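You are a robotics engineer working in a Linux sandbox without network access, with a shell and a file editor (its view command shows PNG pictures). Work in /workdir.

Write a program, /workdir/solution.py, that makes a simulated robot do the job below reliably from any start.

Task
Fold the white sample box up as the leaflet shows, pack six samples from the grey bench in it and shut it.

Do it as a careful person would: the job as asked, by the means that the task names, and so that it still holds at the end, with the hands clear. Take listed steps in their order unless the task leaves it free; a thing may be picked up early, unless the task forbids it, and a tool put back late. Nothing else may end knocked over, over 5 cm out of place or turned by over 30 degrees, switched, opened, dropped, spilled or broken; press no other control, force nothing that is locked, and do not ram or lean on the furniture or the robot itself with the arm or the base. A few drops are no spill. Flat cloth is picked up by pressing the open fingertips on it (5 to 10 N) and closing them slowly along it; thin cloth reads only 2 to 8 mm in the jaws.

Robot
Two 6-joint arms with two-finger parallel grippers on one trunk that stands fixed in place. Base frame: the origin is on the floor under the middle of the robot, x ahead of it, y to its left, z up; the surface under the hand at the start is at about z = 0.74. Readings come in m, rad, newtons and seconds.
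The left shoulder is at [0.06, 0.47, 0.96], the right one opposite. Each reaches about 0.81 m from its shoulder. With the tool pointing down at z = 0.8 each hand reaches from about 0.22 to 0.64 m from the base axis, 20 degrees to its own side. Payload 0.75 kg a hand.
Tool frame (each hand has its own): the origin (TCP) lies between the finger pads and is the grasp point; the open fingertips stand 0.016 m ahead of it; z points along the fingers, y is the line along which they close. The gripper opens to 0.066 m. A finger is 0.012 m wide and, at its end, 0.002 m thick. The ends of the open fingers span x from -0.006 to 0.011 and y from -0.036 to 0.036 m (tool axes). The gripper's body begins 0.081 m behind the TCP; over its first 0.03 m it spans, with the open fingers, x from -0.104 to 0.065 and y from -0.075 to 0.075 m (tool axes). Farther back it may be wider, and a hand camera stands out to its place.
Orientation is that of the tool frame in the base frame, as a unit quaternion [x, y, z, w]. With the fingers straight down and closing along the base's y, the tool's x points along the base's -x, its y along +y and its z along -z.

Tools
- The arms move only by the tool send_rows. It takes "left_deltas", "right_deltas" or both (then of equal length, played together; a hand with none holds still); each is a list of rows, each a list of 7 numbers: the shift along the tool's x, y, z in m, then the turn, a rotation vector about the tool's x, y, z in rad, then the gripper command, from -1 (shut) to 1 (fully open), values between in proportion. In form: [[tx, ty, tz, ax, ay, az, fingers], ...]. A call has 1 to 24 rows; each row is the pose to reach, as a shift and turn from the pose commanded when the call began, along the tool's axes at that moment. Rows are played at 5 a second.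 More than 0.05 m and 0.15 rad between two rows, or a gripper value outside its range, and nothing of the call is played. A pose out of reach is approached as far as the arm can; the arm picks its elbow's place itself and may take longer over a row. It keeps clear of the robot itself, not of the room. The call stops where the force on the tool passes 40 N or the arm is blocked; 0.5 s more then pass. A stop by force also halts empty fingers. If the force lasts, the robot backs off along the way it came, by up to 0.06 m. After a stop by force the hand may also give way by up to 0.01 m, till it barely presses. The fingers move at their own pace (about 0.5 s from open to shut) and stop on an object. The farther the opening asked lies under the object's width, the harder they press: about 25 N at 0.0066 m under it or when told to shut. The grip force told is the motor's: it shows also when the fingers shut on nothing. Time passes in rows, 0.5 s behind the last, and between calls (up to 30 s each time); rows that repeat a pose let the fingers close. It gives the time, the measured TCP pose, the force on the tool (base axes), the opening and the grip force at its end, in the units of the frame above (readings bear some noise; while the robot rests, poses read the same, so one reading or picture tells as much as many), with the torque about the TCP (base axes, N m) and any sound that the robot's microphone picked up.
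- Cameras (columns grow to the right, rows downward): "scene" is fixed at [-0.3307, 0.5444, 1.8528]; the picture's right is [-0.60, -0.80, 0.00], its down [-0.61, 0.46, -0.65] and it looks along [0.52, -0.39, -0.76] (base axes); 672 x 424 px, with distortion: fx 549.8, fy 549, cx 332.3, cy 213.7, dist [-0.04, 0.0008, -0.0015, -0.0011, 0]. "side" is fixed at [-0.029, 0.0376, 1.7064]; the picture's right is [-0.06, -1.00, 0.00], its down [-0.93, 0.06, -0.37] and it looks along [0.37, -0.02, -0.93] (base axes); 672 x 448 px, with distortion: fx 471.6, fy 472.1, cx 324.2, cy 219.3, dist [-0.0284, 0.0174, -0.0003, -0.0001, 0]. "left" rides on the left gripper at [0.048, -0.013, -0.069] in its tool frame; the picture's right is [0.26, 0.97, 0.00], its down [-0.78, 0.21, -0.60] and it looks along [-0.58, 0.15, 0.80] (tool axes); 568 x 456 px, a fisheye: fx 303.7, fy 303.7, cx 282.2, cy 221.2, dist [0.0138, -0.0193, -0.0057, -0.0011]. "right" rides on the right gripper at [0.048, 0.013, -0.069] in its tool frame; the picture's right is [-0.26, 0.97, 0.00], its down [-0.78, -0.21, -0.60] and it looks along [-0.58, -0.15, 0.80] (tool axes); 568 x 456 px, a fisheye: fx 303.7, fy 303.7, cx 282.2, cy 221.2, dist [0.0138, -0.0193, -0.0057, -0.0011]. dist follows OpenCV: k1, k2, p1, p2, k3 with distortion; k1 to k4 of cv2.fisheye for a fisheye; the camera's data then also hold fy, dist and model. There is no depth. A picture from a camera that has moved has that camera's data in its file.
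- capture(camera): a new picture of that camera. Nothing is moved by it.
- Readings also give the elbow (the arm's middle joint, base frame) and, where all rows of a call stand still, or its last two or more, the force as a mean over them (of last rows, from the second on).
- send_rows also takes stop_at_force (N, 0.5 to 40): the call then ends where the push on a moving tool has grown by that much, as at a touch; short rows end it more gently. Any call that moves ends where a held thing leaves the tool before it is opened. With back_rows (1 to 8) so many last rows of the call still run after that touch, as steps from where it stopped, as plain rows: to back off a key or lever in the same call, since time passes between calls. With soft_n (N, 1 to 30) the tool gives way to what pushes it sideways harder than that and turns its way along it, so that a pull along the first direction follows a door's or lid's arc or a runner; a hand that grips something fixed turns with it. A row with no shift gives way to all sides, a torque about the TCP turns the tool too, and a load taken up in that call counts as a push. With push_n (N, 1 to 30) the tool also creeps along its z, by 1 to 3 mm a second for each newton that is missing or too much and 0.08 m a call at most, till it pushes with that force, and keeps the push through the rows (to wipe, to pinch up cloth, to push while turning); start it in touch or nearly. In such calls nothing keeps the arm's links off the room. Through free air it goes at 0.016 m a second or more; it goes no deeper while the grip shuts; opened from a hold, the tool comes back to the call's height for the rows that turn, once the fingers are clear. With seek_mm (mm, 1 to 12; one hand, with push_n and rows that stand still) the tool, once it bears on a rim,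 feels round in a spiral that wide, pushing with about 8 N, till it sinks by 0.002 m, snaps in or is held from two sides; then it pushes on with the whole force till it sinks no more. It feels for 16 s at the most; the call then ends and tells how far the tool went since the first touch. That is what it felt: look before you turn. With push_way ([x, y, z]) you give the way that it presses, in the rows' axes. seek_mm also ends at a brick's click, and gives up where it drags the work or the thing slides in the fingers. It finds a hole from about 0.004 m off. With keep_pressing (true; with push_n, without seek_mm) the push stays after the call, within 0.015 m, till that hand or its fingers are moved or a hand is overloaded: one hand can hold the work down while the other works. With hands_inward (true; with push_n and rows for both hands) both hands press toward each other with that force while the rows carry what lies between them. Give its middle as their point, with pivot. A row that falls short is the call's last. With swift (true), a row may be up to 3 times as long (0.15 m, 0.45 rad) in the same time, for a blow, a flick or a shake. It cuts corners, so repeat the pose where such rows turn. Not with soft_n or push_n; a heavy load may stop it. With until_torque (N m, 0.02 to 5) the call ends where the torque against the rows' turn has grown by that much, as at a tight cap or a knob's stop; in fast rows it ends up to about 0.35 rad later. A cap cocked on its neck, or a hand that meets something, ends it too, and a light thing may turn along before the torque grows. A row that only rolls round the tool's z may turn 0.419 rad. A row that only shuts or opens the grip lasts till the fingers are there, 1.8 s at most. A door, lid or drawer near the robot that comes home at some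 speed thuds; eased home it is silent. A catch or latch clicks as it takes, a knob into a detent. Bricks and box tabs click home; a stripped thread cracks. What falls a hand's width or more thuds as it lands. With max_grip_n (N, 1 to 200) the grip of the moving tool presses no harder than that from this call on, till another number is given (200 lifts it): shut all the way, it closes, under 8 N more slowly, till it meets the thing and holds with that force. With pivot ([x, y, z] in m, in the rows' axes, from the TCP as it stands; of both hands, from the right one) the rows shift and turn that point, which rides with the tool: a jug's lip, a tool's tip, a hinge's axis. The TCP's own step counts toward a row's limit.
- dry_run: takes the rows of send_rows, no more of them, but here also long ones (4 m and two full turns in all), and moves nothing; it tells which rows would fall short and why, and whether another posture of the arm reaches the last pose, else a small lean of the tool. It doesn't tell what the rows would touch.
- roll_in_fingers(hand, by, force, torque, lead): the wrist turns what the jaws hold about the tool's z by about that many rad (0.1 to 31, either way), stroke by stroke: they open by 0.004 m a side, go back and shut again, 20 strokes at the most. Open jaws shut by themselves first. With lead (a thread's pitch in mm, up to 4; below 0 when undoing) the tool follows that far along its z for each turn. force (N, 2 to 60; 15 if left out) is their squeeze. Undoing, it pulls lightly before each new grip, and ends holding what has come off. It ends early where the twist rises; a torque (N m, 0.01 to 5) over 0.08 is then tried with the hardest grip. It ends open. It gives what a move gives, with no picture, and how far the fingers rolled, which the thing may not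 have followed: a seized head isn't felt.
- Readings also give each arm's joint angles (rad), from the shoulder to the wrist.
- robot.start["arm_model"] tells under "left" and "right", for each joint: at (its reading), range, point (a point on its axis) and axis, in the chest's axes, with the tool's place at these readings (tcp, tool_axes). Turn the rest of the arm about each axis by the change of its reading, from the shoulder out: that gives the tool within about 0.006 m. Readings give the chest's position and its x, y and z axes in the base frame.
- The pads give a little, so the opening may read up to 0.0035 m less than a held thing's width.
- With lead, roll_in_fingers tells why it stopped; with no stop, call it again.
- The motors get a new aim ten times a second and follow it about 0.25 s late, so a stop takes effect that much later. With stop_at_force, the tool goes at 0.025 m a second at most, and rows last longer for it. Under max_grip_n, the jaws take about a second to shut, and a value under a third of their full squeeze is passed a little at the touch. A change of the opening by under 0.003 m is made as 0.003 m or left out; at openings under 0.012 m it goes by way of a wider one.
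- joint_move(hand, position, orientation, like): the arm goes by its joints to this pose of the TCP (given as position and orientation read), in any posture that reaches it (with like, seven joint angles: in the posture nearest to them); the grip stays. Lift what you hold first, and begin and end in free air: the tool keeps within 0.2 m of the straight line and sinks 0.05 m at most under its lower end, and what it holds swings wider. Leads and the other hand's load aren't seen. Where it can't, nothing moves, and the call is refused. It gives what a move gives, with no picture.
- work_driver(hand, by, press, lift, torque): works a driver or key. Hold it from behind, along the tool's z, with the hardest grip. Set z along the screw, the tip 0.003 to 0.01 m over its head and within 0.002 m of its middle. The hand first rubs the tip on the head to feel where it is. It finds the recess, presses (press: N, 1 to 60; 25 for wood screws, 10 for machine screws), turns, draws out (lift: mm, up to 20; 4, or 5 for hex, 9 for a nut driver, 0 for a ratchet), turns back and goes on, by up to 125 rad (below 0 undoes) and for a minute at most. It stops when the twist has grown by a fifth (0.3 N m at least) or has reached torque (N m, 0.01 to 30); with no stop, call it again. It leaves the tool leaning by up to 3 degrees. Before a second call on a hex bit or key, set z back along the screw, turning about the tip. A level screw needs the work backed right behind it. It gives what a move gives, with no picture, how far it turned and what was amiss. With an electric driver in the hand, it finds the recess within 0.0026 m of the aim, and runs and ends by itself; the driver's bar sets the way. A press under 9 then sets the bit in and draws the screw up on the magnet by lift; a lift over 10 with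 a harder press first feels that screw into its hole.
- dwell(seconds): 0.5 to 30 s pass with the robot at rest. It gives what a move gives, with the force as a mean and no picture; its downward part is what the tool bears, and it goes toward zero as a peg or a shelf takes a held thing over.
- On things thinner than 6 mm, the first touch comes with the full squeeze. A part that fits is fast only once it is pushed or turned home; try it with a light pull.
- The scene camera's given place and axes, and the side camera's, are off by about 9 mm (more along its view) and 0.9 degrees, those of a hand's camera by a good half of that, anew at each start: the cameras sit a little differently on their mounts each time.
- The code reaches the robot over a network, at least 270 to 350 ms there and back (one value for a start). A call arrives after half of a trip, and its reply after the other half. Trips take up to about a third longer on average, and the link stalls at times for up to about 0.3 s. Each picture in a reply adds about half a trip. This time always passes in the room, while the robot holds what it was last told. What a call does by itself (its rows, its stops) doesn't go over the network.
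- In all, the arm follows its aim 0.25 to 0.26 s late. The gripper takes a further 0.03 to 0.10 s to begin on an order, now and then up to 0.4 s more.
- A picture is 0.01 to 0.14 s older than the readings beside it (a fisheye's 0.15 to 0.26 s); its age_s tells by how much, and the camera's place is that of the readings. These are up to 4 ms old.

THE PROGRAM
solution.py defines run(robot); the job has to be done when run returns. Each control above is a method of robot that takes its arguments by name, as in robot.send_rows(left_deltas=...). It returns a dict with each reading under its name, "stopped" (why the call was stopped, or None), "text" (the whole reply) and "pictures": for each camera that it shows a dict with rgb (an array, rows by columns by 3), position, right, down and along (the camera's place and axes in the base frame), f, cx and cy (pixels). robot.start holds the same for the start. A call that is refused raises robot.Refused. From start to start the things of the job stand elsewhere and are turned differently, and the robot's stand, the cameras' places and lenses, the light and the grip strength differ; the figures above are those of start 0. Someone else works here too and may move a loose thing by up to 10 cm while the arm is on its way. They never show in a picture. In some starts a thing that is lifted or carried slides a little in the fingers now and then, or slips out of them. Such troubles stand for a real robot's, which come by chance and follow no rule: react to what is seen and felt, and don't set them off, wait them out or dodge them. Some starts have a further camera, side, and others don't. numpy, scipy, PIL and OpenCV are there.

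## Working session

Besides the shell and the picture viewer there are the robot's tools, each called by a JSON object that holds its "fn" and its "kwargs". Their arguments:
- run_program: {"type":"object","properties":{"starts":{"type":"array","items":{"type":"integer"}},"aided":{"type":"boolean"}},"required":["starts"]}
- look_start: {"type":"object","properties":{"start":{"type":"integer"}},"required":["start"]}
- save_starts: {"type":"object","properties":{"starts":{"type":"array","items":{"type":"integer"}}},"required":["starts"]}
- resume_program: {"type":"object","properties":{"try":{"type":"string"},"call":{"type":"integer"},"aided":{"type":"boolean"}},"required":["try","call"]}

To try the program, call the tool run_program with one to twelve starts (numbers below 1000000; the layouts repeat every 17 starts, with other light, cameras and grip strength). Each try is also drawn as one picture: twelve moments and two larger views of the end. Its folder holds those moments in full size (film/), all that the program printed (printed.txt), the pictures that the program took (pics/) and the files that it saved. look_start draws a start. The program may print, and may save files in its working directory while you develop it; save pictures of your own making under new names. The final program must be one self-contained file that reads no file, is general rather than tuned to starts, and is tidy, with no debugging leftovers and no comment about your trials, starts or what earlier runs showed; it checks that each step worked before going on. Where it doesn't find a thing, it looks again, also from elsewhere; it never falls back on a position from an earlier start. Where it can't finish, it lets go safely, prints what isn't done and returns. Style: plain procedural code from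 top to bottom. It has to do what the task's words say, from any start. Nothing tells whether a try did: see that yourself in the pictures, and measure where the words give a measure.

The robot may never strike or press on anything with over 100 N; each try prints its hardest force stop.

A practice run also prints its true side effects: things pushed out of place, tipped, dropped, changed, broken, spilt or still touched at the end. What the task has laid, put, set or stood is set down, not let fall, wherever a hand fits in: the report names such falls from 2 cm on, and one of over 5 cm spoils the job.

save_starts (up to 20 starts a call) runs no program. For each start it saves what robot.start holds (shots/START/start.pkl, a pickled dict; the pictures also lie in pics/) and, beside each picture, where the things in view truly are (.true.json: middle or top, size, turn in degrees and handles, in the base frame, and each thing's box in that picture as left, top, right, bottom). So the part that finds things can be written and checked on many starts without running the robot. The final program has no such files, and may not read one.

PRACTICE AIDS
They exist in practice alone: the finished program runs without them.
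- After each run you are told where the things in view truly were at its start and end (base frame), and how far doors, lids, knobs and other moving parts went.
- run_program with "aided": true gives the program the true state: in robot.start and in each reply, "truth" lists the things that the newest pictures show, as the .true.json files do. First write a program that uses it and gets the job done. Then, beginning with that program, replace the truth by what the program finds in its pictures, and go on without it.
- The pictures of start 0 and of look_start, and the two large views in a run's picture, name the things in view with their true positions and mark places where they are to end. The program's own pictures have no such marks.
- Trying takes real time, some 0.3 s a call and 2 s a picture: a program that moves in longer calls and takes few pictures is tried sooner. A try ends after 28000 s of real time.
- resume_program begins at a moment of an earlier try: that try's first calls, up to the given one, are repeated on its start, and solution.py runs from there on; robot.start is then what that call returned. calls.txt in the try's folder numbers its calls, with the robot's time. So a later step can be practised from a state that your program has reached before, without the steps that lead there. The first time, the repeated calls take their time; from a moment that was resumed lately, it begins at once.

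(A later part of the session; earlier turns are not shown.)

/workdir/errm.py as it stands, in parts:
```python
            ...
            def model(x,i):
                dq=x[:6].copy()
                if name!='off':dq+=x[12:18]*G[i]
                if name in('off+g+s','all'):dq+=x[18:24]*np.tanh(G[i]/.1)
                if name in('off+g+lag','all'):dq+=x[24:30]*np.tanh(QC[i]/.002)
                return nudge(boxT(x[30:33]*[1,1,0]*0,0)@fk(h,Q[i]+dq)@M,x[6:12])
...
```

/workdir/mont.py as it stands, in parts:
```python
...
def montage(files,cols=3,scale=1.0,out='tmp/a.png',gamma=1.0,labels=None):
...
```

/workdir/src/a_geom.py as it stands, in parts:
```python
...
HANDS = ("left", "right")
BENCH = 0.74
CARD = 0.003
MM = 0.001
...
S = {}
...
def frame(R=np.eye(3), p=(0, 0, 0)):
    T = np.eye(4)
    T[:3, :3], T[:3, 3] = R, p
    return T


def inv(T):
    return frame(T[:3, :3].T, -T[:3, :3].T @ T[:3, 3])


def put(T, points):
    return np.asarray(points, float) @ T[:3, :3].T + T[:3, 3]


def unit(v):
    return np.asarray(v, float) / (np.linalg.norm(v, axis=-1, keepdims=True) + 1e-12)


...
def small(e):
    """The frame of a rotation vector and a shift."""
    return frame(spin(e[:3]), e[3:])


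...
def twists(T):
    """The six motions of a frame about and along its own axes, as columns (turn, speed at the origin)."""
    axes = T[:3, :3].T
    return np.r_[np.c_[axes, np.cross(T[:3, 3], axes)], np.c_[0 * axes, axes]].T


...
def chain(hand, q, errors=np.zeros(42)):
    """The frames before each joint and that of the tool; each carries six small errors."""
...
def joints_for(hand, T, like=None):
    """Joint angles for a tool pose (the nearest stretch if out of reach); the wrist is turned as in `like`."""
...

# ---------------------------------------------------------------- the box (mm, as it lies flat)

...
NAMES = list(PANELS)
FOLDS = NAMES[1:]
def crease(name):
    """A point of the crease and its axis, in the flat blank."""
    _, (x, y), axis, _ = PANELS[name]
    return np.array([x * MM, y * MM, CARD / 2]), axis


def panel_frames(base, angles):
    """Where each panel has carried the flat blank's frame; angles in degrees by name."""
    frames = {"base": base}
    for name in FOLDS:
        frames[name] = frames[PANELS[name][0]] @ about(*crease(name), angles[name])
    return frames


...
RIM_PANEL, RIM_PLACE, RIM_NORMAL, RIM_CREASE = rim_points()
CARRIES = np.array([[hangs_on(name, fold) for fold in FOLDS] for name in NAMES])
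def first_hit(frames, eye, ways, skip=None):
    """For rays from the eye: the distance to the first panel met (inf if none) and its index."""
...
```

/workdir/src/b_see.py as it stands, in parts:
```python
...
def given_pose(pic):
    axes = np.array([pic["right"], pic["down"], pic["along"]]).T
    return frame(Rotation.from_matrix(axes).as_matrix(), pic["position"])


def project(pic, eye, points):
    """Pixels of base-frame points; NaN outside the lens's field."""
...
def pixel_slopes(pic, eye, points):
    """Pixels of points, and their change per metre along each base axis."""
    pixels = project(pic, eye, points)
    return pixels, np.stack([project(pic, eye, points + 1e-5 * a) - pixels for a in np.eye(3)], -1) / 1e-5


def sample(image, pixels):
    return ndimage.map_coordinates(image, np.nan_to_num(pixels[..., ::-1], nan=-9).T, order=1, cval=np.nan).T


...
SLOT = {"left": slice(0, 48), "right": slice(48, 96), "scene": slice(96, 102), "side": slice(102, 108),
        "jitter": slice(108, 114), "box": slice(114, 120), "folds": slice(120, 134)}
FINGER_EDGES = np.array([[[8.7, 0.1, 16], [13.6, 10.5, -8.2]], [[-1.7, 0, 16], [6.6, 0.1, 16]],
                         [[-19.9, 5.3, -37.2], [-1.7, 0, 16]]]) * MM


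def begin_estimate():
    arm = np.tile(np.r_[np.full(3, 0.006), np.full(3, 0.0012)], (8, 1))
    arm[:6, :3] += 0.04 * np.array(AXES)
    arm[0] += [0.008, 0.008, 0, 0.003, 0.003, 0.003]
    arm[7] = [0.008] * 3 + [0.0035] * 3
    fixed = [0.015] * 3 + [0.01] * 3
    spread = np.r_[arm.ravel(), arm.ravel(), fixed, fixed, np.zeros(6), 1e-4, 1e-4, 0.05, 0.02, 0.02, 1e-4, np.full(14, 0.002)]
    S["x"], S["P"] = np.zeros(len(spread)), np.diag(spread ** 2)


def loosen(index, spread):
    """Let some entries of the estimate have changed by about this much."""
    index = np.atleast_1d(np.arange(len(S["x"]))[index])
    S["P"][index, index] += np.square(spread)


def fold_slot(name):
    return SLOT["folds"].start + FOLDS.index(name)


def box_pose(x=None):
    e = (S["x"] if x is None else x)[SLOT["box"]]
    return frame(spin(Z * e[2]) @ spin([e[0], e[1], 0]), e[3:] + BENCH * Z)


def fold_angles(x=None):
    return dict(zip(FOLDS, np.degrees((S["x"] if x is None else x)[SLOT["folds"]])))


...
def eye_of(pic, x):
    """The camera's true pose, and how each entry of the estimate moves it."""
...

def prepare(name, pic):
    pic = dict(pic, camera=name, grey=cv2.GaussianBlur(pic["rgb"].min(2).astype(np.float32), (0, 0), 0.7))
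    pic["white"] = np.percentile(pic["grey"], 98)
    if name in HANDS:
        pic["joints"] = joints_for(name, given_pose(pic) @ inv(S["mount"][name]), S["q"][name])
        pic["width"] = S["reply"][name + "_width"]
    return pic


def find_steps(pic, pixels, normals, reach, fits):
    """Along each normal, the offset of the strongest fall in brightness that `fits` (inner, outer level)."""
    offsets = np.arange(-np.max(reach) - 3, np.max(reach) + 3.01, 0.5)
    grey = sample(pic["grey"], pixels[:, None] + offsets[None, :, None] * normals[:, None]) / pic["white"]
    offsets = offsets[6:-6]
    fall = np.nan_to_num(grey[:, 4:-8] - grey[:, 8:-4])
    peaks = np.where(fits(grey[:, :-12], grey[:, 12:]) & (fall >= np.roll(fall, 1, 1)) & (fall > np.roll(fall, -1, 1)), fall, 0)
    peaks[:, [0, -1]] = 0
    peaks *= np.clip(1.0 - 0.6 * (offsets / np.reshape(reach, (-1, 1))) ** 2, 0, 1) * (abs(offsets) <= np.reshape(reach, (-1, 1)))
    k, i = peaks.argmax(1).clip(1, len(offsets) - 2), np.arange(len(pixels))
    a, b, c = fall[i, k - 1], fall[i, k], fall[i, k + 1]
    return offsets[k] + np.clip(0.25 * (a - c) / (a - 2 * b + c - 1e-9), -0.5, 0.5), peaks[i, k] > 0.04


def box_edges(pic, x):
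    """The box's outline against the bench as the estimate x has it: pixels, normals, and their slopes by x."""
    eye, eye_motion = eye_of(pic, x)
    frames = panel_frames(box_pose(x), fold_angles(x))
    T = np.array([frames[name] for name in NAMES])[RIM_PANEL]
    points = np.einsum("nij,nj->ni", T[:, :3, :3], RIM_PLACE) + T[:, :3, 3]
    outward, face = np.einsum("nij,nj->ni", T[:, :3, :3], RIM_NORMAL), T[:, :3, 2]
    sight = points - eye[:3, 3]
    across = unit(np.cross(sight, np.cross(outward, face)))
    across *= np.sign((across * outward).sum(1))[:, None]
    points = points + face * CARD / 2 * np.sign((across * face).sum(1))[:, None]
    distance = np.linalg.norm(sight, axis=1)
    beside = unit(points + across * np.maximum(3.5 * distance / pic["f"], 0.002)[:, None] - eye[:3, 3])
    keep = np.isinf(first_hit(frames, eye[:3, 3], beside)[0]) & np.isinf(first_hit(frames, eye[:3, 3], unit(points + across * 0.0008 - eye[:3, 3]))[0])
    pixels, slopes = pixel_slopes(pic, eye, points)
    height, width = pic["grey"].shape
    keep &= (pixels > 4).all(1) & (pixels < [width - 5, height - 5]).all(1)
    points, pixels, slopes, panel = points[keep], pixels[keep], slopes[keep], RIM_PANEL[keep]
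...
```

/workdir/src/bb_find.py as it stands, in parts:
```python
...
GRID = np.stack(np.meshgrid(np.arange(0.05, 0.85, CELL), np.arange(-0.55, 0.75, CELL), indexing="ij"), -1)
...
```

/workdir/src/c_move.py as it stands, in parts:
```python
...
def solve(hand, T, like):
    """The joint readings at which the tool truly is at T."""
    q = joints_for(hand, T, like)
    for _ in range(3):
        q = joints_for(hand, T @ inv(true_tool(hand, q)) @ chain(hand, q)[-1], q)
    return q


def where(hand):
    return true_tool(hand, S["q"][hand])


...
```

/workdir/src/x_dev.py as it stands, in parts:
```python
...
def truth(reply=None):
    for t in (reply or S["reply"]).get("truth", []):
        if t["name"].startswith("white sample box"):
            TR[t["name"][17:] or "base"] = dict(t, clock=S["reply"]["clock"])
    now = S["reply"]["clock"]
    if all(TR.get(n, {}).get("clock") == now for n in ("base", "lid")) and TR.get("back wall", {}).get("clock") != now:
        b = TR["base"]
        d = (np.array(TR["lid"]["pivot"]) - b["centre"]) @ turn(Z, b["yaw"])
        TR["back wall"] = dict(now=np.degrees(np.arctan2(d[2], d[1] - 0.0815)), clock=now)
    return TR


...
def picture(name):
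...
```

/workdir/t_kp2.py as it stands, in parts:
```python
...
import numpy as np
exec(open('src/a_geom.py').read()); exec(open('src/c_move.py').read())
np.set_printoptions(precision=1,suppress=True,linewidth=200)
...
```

View /workdir/tmp/a.png

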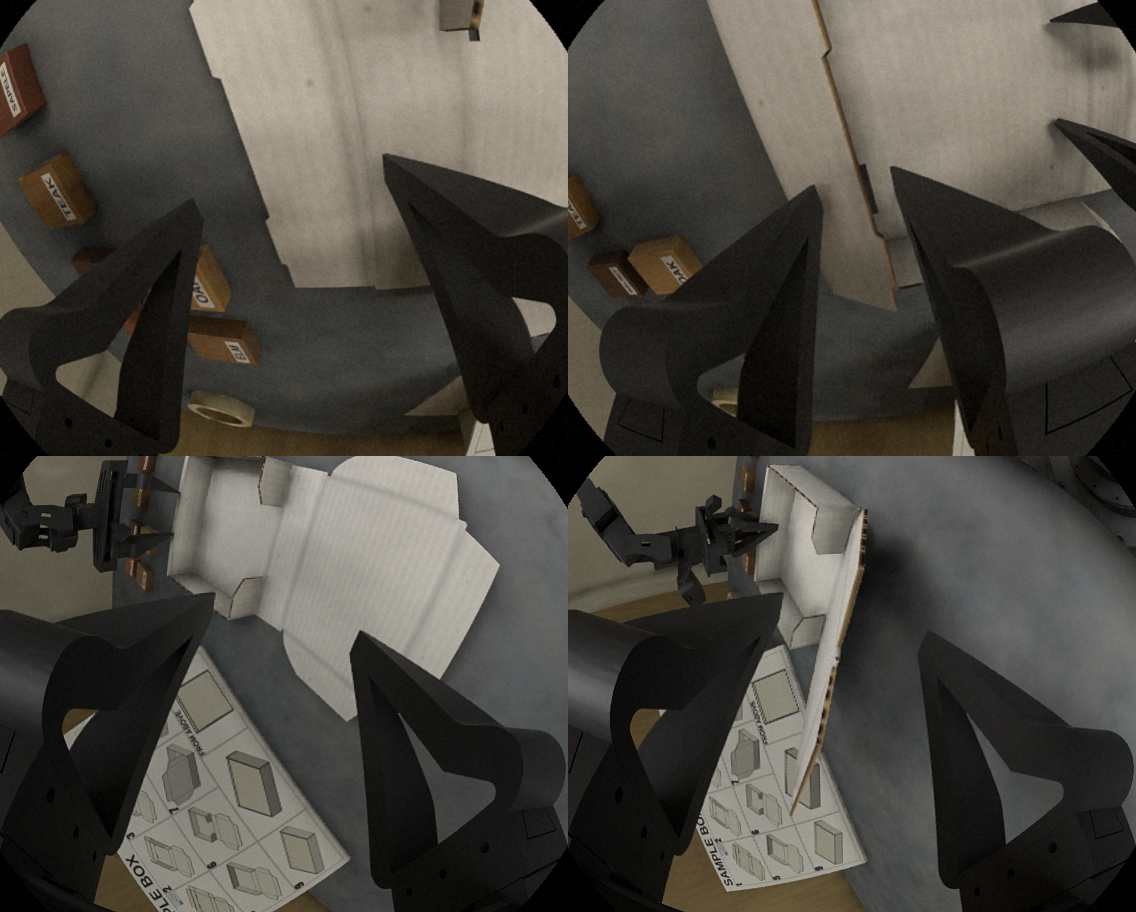

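```bash
cd /workdir
python3 - <<'E'
s=open('src/b_see.py').read()
a=s.index('def prepare'); 
s=s[:a]+'''def prepare(name, pic):
    pic = dict(pic, camera=name, grey=cv2.GaussianBlur(pic["rgb"].min(2).astype(np.float32), (0, 0), 0.7))
    pic["white"] = np.percentile(pic["grey"], 98)
    if name in HANDS:
        pic["joints"] = joints_for(name, given_pose(pic) @ inv(S["mount"][name]), S["q"][name])
        pic["width"] = S["reply"][name + "_width"]
    pic["balls"] = np.vstack([arm_balls(hand, S["q"][hand], S["reply"][hand + "_width"]) for hand in HANDS])
    return pic


def hidden(pic, eye, points):
    """Which points the robot's own arms hide from the eye."""
    centres, radii = pic["balls"][:, :3] - eye, pic["balls"][:, 3]
    outside = np.linalg.norm(centres, axis=1) > radii + 0.012
    centres, radii, sight = centres[outside], radii[outside], points - eye
    along = np.clip(unit(sight) @ centres.T, 0, np.linalg.norm(sight, axis=1)[:, None])
    return ((centres ** 2).sum(1) - 2 * along * (unit(sight) @ centres.T) + along ** 2 < radii ** 2).any(1)


def box_edges(pic, x):
    """Where white card ends in the picture, as the estimate x has it: against the bench, or at a brown cut face.

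    Gives pixels, normals, their slopes by x, the panels, and the width of those that are thin lines on white."""
    eye, eye_motion = eye_of(pic, x)
    frames, origin = panel_frames(box_pose(x), fold_angles(x)), eye[:3, 3]
    T = np.array([frames[name] for name in NAMES])[RIM_PANEL]
    middle = np.einsum("nij,nj->ni", T[:, :3, :3], RIM_PLACE) + T[:, :3, 3]
    outward, face, sight = np.einsum("nij,nj->ni", T[:, :3, :3], RIM_NORMAL), T[:, :3, 2], middle - origin
    face = face * -np.sign((face * sight).sum(1))[:, None]
    across = unit(np.cross(sight, np.cross(outward, face)))
    across *= np.sign((across * outward).sum(1))[:, None]
    distance = np.linalg.norm(sight, axis=1)
    pixel = distance / pic["f"]
    cut = np.maximum(0, -CARD * (face * across).sum(1)) * ~RIM_CREASE
    points = middle + np.where(RIM_CREASE[:, None], across, face) * CARD / 2
    inner, outer = (np.isfinite(first_hit(frames, origin, unit(points + across * by[:, None] - origin))[0])
                    for by in (-np.maximum(2.5 * pixel, 0.002), cut + 3 * pixel))
    line = inner & outer & (cut > 0.9 * pixel) & (cut < 3.5 * pixel)
    backward = outer & ~inner & (cut > 0)
    keep = line | backward | inner & (~outer | (cut >= 3.5 * pixel))
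    keep &= first_hit(frames, origin, unit(sight), RIM_PANEL)[0] > distance - 0.005 * RIM_CREASE - 0.001
    points = points + across * (cut * (line / 2 + backward))[:, None]
    pixels, slopes = pixel_slopes(pic, eye, points)
    height, width = pic["grey"].shape
    keep &= (pixels > 4).all(1) & (pixels < [width - 5, height - 5]).all(1) & ~hidden(pic, origin, points)
    points, pixels, slopes, panel = points[keep], pixels[keep], slopes[keep], RIM_PANEL[keep]
    along = np.einsum("nij,nj->ni", slopes, np.cross(outward, face)[keep])
    normals = unit(along[:, ::-1] * [1, -1])
    normals *= (np.sign(np.einsum("ni,nij,nj->n", normals, slopes, across[keep])) * np.where(backward[keep], -1, 1))[:, None]
    pull = np.einsum("ni,nij->nj", normals, slopes)
    wrench = np.c_[np.cross(points, pull), pull]
    J = -wrench @ eye_motion
    J[:, SLOT["box"]] = wrench @ np.c_[twists(frames["base"])[:, :3], twists(np.eye(4))[:, 3:]]
    for j, name in enumerate(FOLDS):
        point, axis = crease(name)
        axis = frames[name][:3, :3] @ axis
        J[:, fold_slot(name)] = wrench @ np.r_[axis, np.cross(put(frames[name], point), axis)] * CARRIES[panel, j]
    return pixels, normals, J, panel, (line * cut / pixel)[keep]


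def finger_edges(pic, x):
    """The outline of a hand's own fingertips in its camera."""
    name = pic["camera"]
    eye = S["mount"][name] @ small(x[SLOT[name]][42:])
    points, ways = [], []
    for side in (-1, 1):
        for (a, b), count in zip(FINGER_EDGES if pic["width"] > 0.01 else FINGER_EDGES[:1], (12, 5, 12)):
            for t in np.linspace(0.15, 0.9, count):
                points.append((a + (b - a) * t + Y * pic["width"] / 2) * [1, side, 1])
                ways.append((b - a) * [1, side, 1] * side)
    points = np.array(points)
    pixels, slopes = pixel_slopes(pic, eye, points)
    normals = unit(np.einsum("nij,nj->ni", slopes, ways)[:, ::-1] * [-1, 1])
    pull = np.einsum("ni,nij->nj", normals, slopes)
    J = np.zeros((len(points), len(x)))
    J[:, SLOT[name].stop - 6:SLOT[name].stop] = -np.c_[np.cross(points, pull), pull] @ twists(eye)
    return pixels, normals, J, np.full(len(points), -1), np.zeros(len(points))


def contrasts(pic, edges, reach):
    """Offsets along the edges' normals, and how much each place there looks like that edge."""
    pixels, normals, _, panel, line = edges
    offsets = np.arange(-reach - 0.5, reach + 0.6, 0.5)

    def level(shift):
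        return sample(pic["grey"], pixels[:, None] + (offsets + np.reshape(shift, (-1, 1)))[..., None] * normals[:, None]) / pic["white"]

    inner, outer = level(-2.5), level(2.5)
    fits = np.where(panel[:, None] < 0, (outer < 0.4) & (inner > 1.6 * outer), (inner > 0.3) & (outer < 0.85 * inner))
    step = (level(-1) - level(1)) * fits
    dark = np.minimum(level(-line / 2 - 1.5), level(line / 2 + 1.5)) - level(0)
    return offsets, np.nan_to_num(np.where(line[:, None] > 0, dark, step))


def nearest_edges(pic, edges, reach):
    """For each edge point the offset of its best match within reach, and that match's contrast."""
    offsets, contrast = contrasts(pic, edges, reach)
    peaks = np.where((contrast >= np.roll(contrast, 1, 1)) & (contrast > np.roll(contrast, -1, 1)), contrast, 0)
    peaks[:, [0, -1]] = 0
    k, i = (peaks * (1 - 0.6 * (offsets / reach) ** 2)).argmax(1).clip(1, len(offsets) - 2), np.arange(len(peaks))
    a, b, c = contrast[i, k - 1], contrast[i, k], contrast[i, k + 1]
    return offsets[k] + np.clip(0.25 * (a - c) / (a - 2 * b + c - 1e-9), -0.5, 0.5), peaks[i, k]


def fit(pic, model, reaches, guess, noise=0.8):
    """Match a model's edges with the picture, from coarse to fine. Gives the new estimate and what matched."""
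    prior, P = S["x"].copy(), S["P"].copy()
    jitter = SLOT["jitter"]
    prior[jitter], P[jitter], P[:, jitter] = 0, 0, 0
    P[jitter, jitter] = np.diag(np.square([0.0015] * 3 + [0.0004] * 3))
    x = guess
    for reach in reaches:
        edges = model(pic, x)
        J, panel = edges[2:4]
        if len(J) < 8:
            return dict(x=prior, P=P, panel=panel, good=np.zeros(len(panel), bool))
        miss, contrast = nearest_edges(pic, edges, reach)
        new = x
        for _ in range(4):
            weight = (contrast > FAINT) / (1 + ((miss - J @ (new - x)) / (reach / (2 if new is x else 5))) ** 2) / max(noise, reach / 5) ** 2
            gain = np.linalg.solve(np.eye(len(x)) + P @ (J.T * weight) @ J, P)
            new = prior + gain @ (J.T @ (weight * (miss + J @ (x - prior))))
        good = (contrast > FAINT) & (abs(miss - J @ (new - x)) < 1.2)
        x = new
    return dict(x=x, P=(gain + gain.T) / 2, panel=panel, good=good)


def best_guess(pic, x, without=(), tries=1500):
    """Among estimates drawn from the uncertainty around x, the one whose edges best lie on the picture's."""
    edges = box_edges(pic, x)
    keep = ~CARRIES[edges[3]][:, [FOLDS.index(name) for name in without]].any(1)
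    if keep.sum() < 8:
        return x
    offsets, contrast = contrasts(pic, [part[keep] for part in edges], 60)
    values, vectors = np.linalg.eigh(S["P"])
    draws = np.random.default_rng(0).normal(size=(len(values), tries)) * np.linspace(0, 1.3, tries)
    J, best = edges[2][keep] @ vectors * np.sqrt(values.clip(0)), np.zeros(len(values))
    for scale, blur in ((1, 8), (0.6, 6), (0.35, 4), (0.2, 3), (0.1, 2)):
        near = ndimage.gaussian_filter1d(ndimage.maximum_filter1d(np.clip(contrast / FAINT - 0.7, 0, 2), blur, 1), blur / 2, 1)
        steps = best[:, None] + draws * scale
        at = np.clip(np.round(2 * (J @ steps - offsets[0])), 0, len(offsets) - 1).astype(int)
        best = steps[:, (np.take_along_axis(near, at, 1).sum(0) - ((np.linalg.pinv(J, 0.01) @ J @ steps) ** 2).sum(0)).argmax()]
    return x + vectors * np.sqrt(values.clip(0)) @ np.linalg.pinv(J, 0.01) @ J @ best


def best_fold(pic, x, name):
    """The estimate x with this fold at the angle, out of all that it can have, that best explains the picture."""
    scores, trials = [], []
    for angle in np.arange(*SPAN.get(name, (-4, 125)), 3):
        trial = x.copy()
        trial[fold_slot(name)] = np.radians(angle)
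        miss, contrast = nearest_edges(pic, box_edges(pic, trial), 4)
        scores.append((np.clip(contrast / FAINT - 0.7, 0, 1) * np.exp(-(miss / 3) ** 2) - 0.35).sum() - abs(angle - fold_angles(x)[name]) / 40)
        trials.append(trial)
    return trials[np.argmax(scores)]


def match_box(pic, unsure=()):
    """The estimate brought into line with a picture; the folds named may be at any angle."""
    x = best_guess(pic, S["x"], unsure)
    for name in unsure:
        x = best_fold(pic, x, name)
        S["x"][fold_slot(name)] = x[fold_slot(name)]
        loosen(fold_slot(name), 0.05)
    return fit(pic, box_edges, (8, 5, 3, 3), x)


def accept(result):
    S["x"], S["P"] = result["x"], result["P"]
'''
s=s.replace('''def begin_estimate():''','''FAINT = 0.045
SPAN = {name: (-75, 125) for name in FOLDS if "ear" in name}


def begin_estimate():''')
s=s.replace(''']]]) * MM


FAINT''',''']]]) * MM
FAINT''')
open('src/b_see.py','w').write(s)
s=open('src/a_geom.py').read()
s=s.replace('''# ---------------------------------------------------------------- the box (mm, as it lies flat)''','''# balls (x, y, z, radius) that cover one finger and the rest of a hand, in the tool frame
FINGER_BALLS = np.array([(3.5 * (back < 30) + way * min(17, 2 + 0.2 * back), 0.8 + min(0.27 * back, 17), 16 - back, min(4.5 + 0.22 * back, 17))
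                         for back in (2, 7, 13, 20, 28, 38, 50, 64, 78) for way in (-1, 0, 1)]) * MM
HAND_BALLS = np.array([(0, y, -90, 25) for y in (-56, -28, 0, 28, 56)] +
                      [(50, 0, -74, 22), (-45, 0, -105, 22), (-85, 0, -105, 27), (0, 0, -135, 40), (0, 0, -185, 40)]) * MM


def arm_balls(hand, q, opening):
    """Balls that cover an arm, in the base frame."""
    frames = chain(hand, q, S["x"][SLOT[hand]])
    finger = FINGER_BALLS + [0, opening / 2, 0, 0]
    balls = np.vstack([finger, finger * [1, -1, 1, 1], HAND_BALLS])
    links = np.vstack([np.linspace(frames[a][:3, 3], frames[b][:3, 3], 7) for a, b in ((1, 2), (2, 4))])
    return np.r_[np.c_[put(frames[-1], balls[:, :3]), balls[:, 3]], np.c_[links, np.full(len(links), 0.042)]]


# ---------------------------------------------------------------- the box (mm, as it lies flat)''')
open('src/a_geom.py','w').write(s)
E
cat > pv.py <<'E'
# offline perception helpers: load(run,start) -> list of picture records; draw(pic,x)
import glob,pickle,sys,time
exec(''.join(open(f).read() for f in sorted(glob.glob('/workdir/src/[a-c]*_*.py'))))
np.set_printoptions(precision=1,suppress=True,linewidth=200)
AB={n:''.join(w[0] for w in n.split()) for n in NAMES}
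def load(run,start):
    L=pickle.load(open(f'/workdir/runs/{run:03d}_start{start}/log.pkl','rb')); out=[]; last=None
    for e in L:
        if 'r' in e: last=e
        elif 'pic' in e and (last or 'reply' in e): out.append(dict(e,last=last))
    return out
def setup(e):
    S.update(x=e['x'].copy(),P=e['P'].copy(),mount=e['mount'],q=dict(e['q'] if 'q' in e else e['last']['q']),reply=e['reply'] if 'reply' in e else e['last']['r'])
    return prepare(e['pic']['camera'],e['pic'])
def true(e):
    t={x['name'][17:] or 'base':x for x in e['truth'] or [] if x['name'].startswith('white sample box')}
    return t.get('base'),{n:v['now'] for n,v in t.items() if n in FOLDS}
def draw(pic,x,label='',k=1,mask=False):
    im=cv2.resize((255*(pic['rgb'][...,::-1]/255.)**0.8).astype(np.uint8),None,fx=k,fy=k,interpolation=cv2.INTER_CUBIC)
    ed=box_edges(pic,x)
    if len(ed[0]):
        miss,c=nearest_edges(pic,ed,3)
        for p,m,cc,l in zip(ed[0],miss,c,ed[4]):
            col=((255,128,0) if l else (0,255,0)) if cc>FAINT and abs(m)<1.2 else ((255,0,255) if l else (0,0,255))
            cv2.circle(im,tuple(np.round(((p+.5)*k-.5)*16).astype(int)),20,col,-1,cv2.LINE_AA,4)
    if mask:
        eye=eye_of(pic,x)[0]; g=GRID[::3,::3].reshape(-1,2); g=np.c_[g,np.full(len(g),BENCH)]; g=g[hidden(pic,eye[:3,3],g)]
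        for p in project(pic,eye,g):
            if np.isfinite(p).all(): cv2.circle(im,tuple((p*k).astype(int)),1,(0,200,255),-1)
    cv2.putText(im,label,(3,14),0,0.5,(0,255,255),1)
    return im
def sheet(ims,cols,scale=1.0):
    from mont import montage
    montage(ims,cols,scale,out='/workdir/tmp/a.png',labels=['']*len(ims))
E
cat > tmp/p1.py <<'E'
import sys; sys.path.insert(0,'/workdir')
exec(open('/workdir/pv.py').read())
ims=[]
for run,cam,i in ((38,'right',0),(55,'left',1),(63,'left',0),(63,'right',2)):
    E=[e for e in load(run,7) if e['pic']['camera']==cam]; e=E[i]; pic=setup(e); t=time.time()
    r=match_box(pic); print(run,time.time()-t,r['good'].sum(),len(r['good']))
    ims.append(draw(pic,r['x'],str(run),mask=True))
sheet(ims,2)
E
python3 tmp/p1.py
```

```text
38 0.13930034637451172 143 198
55 0.11632418632507324 90 117
63 0.19644427299499512 311 401
63 0.10539102554321289 71 121
```

View /workdir/tmp/a.png

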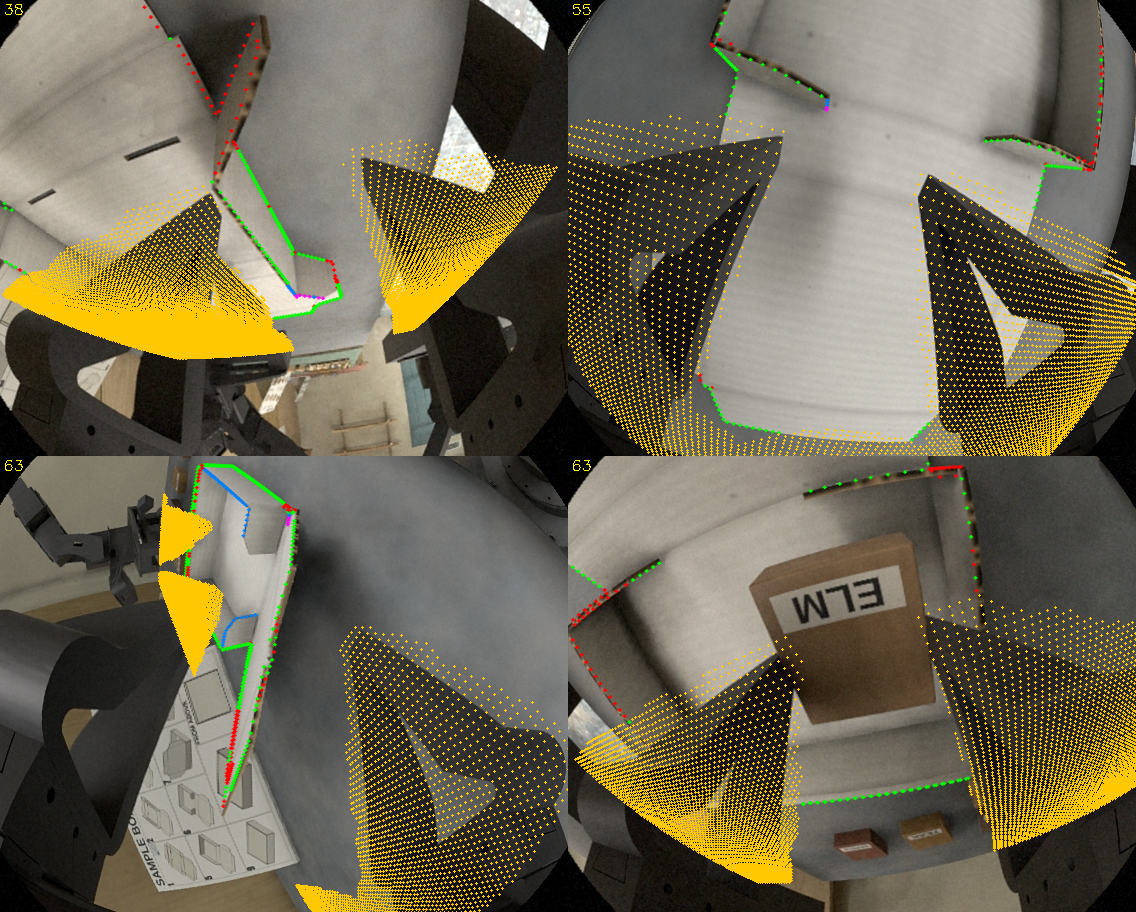

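```bash
cd /workdir; wc -l src/*.py exp.py
```

```text
  230 src/a_geom.py
  263 src/b_see.py
   73 src/bb_find.py
  185 src/c_move.py
  399 src/d_job.py
  166 src/x_dev.py
  313 exp.py
 1629 total
```

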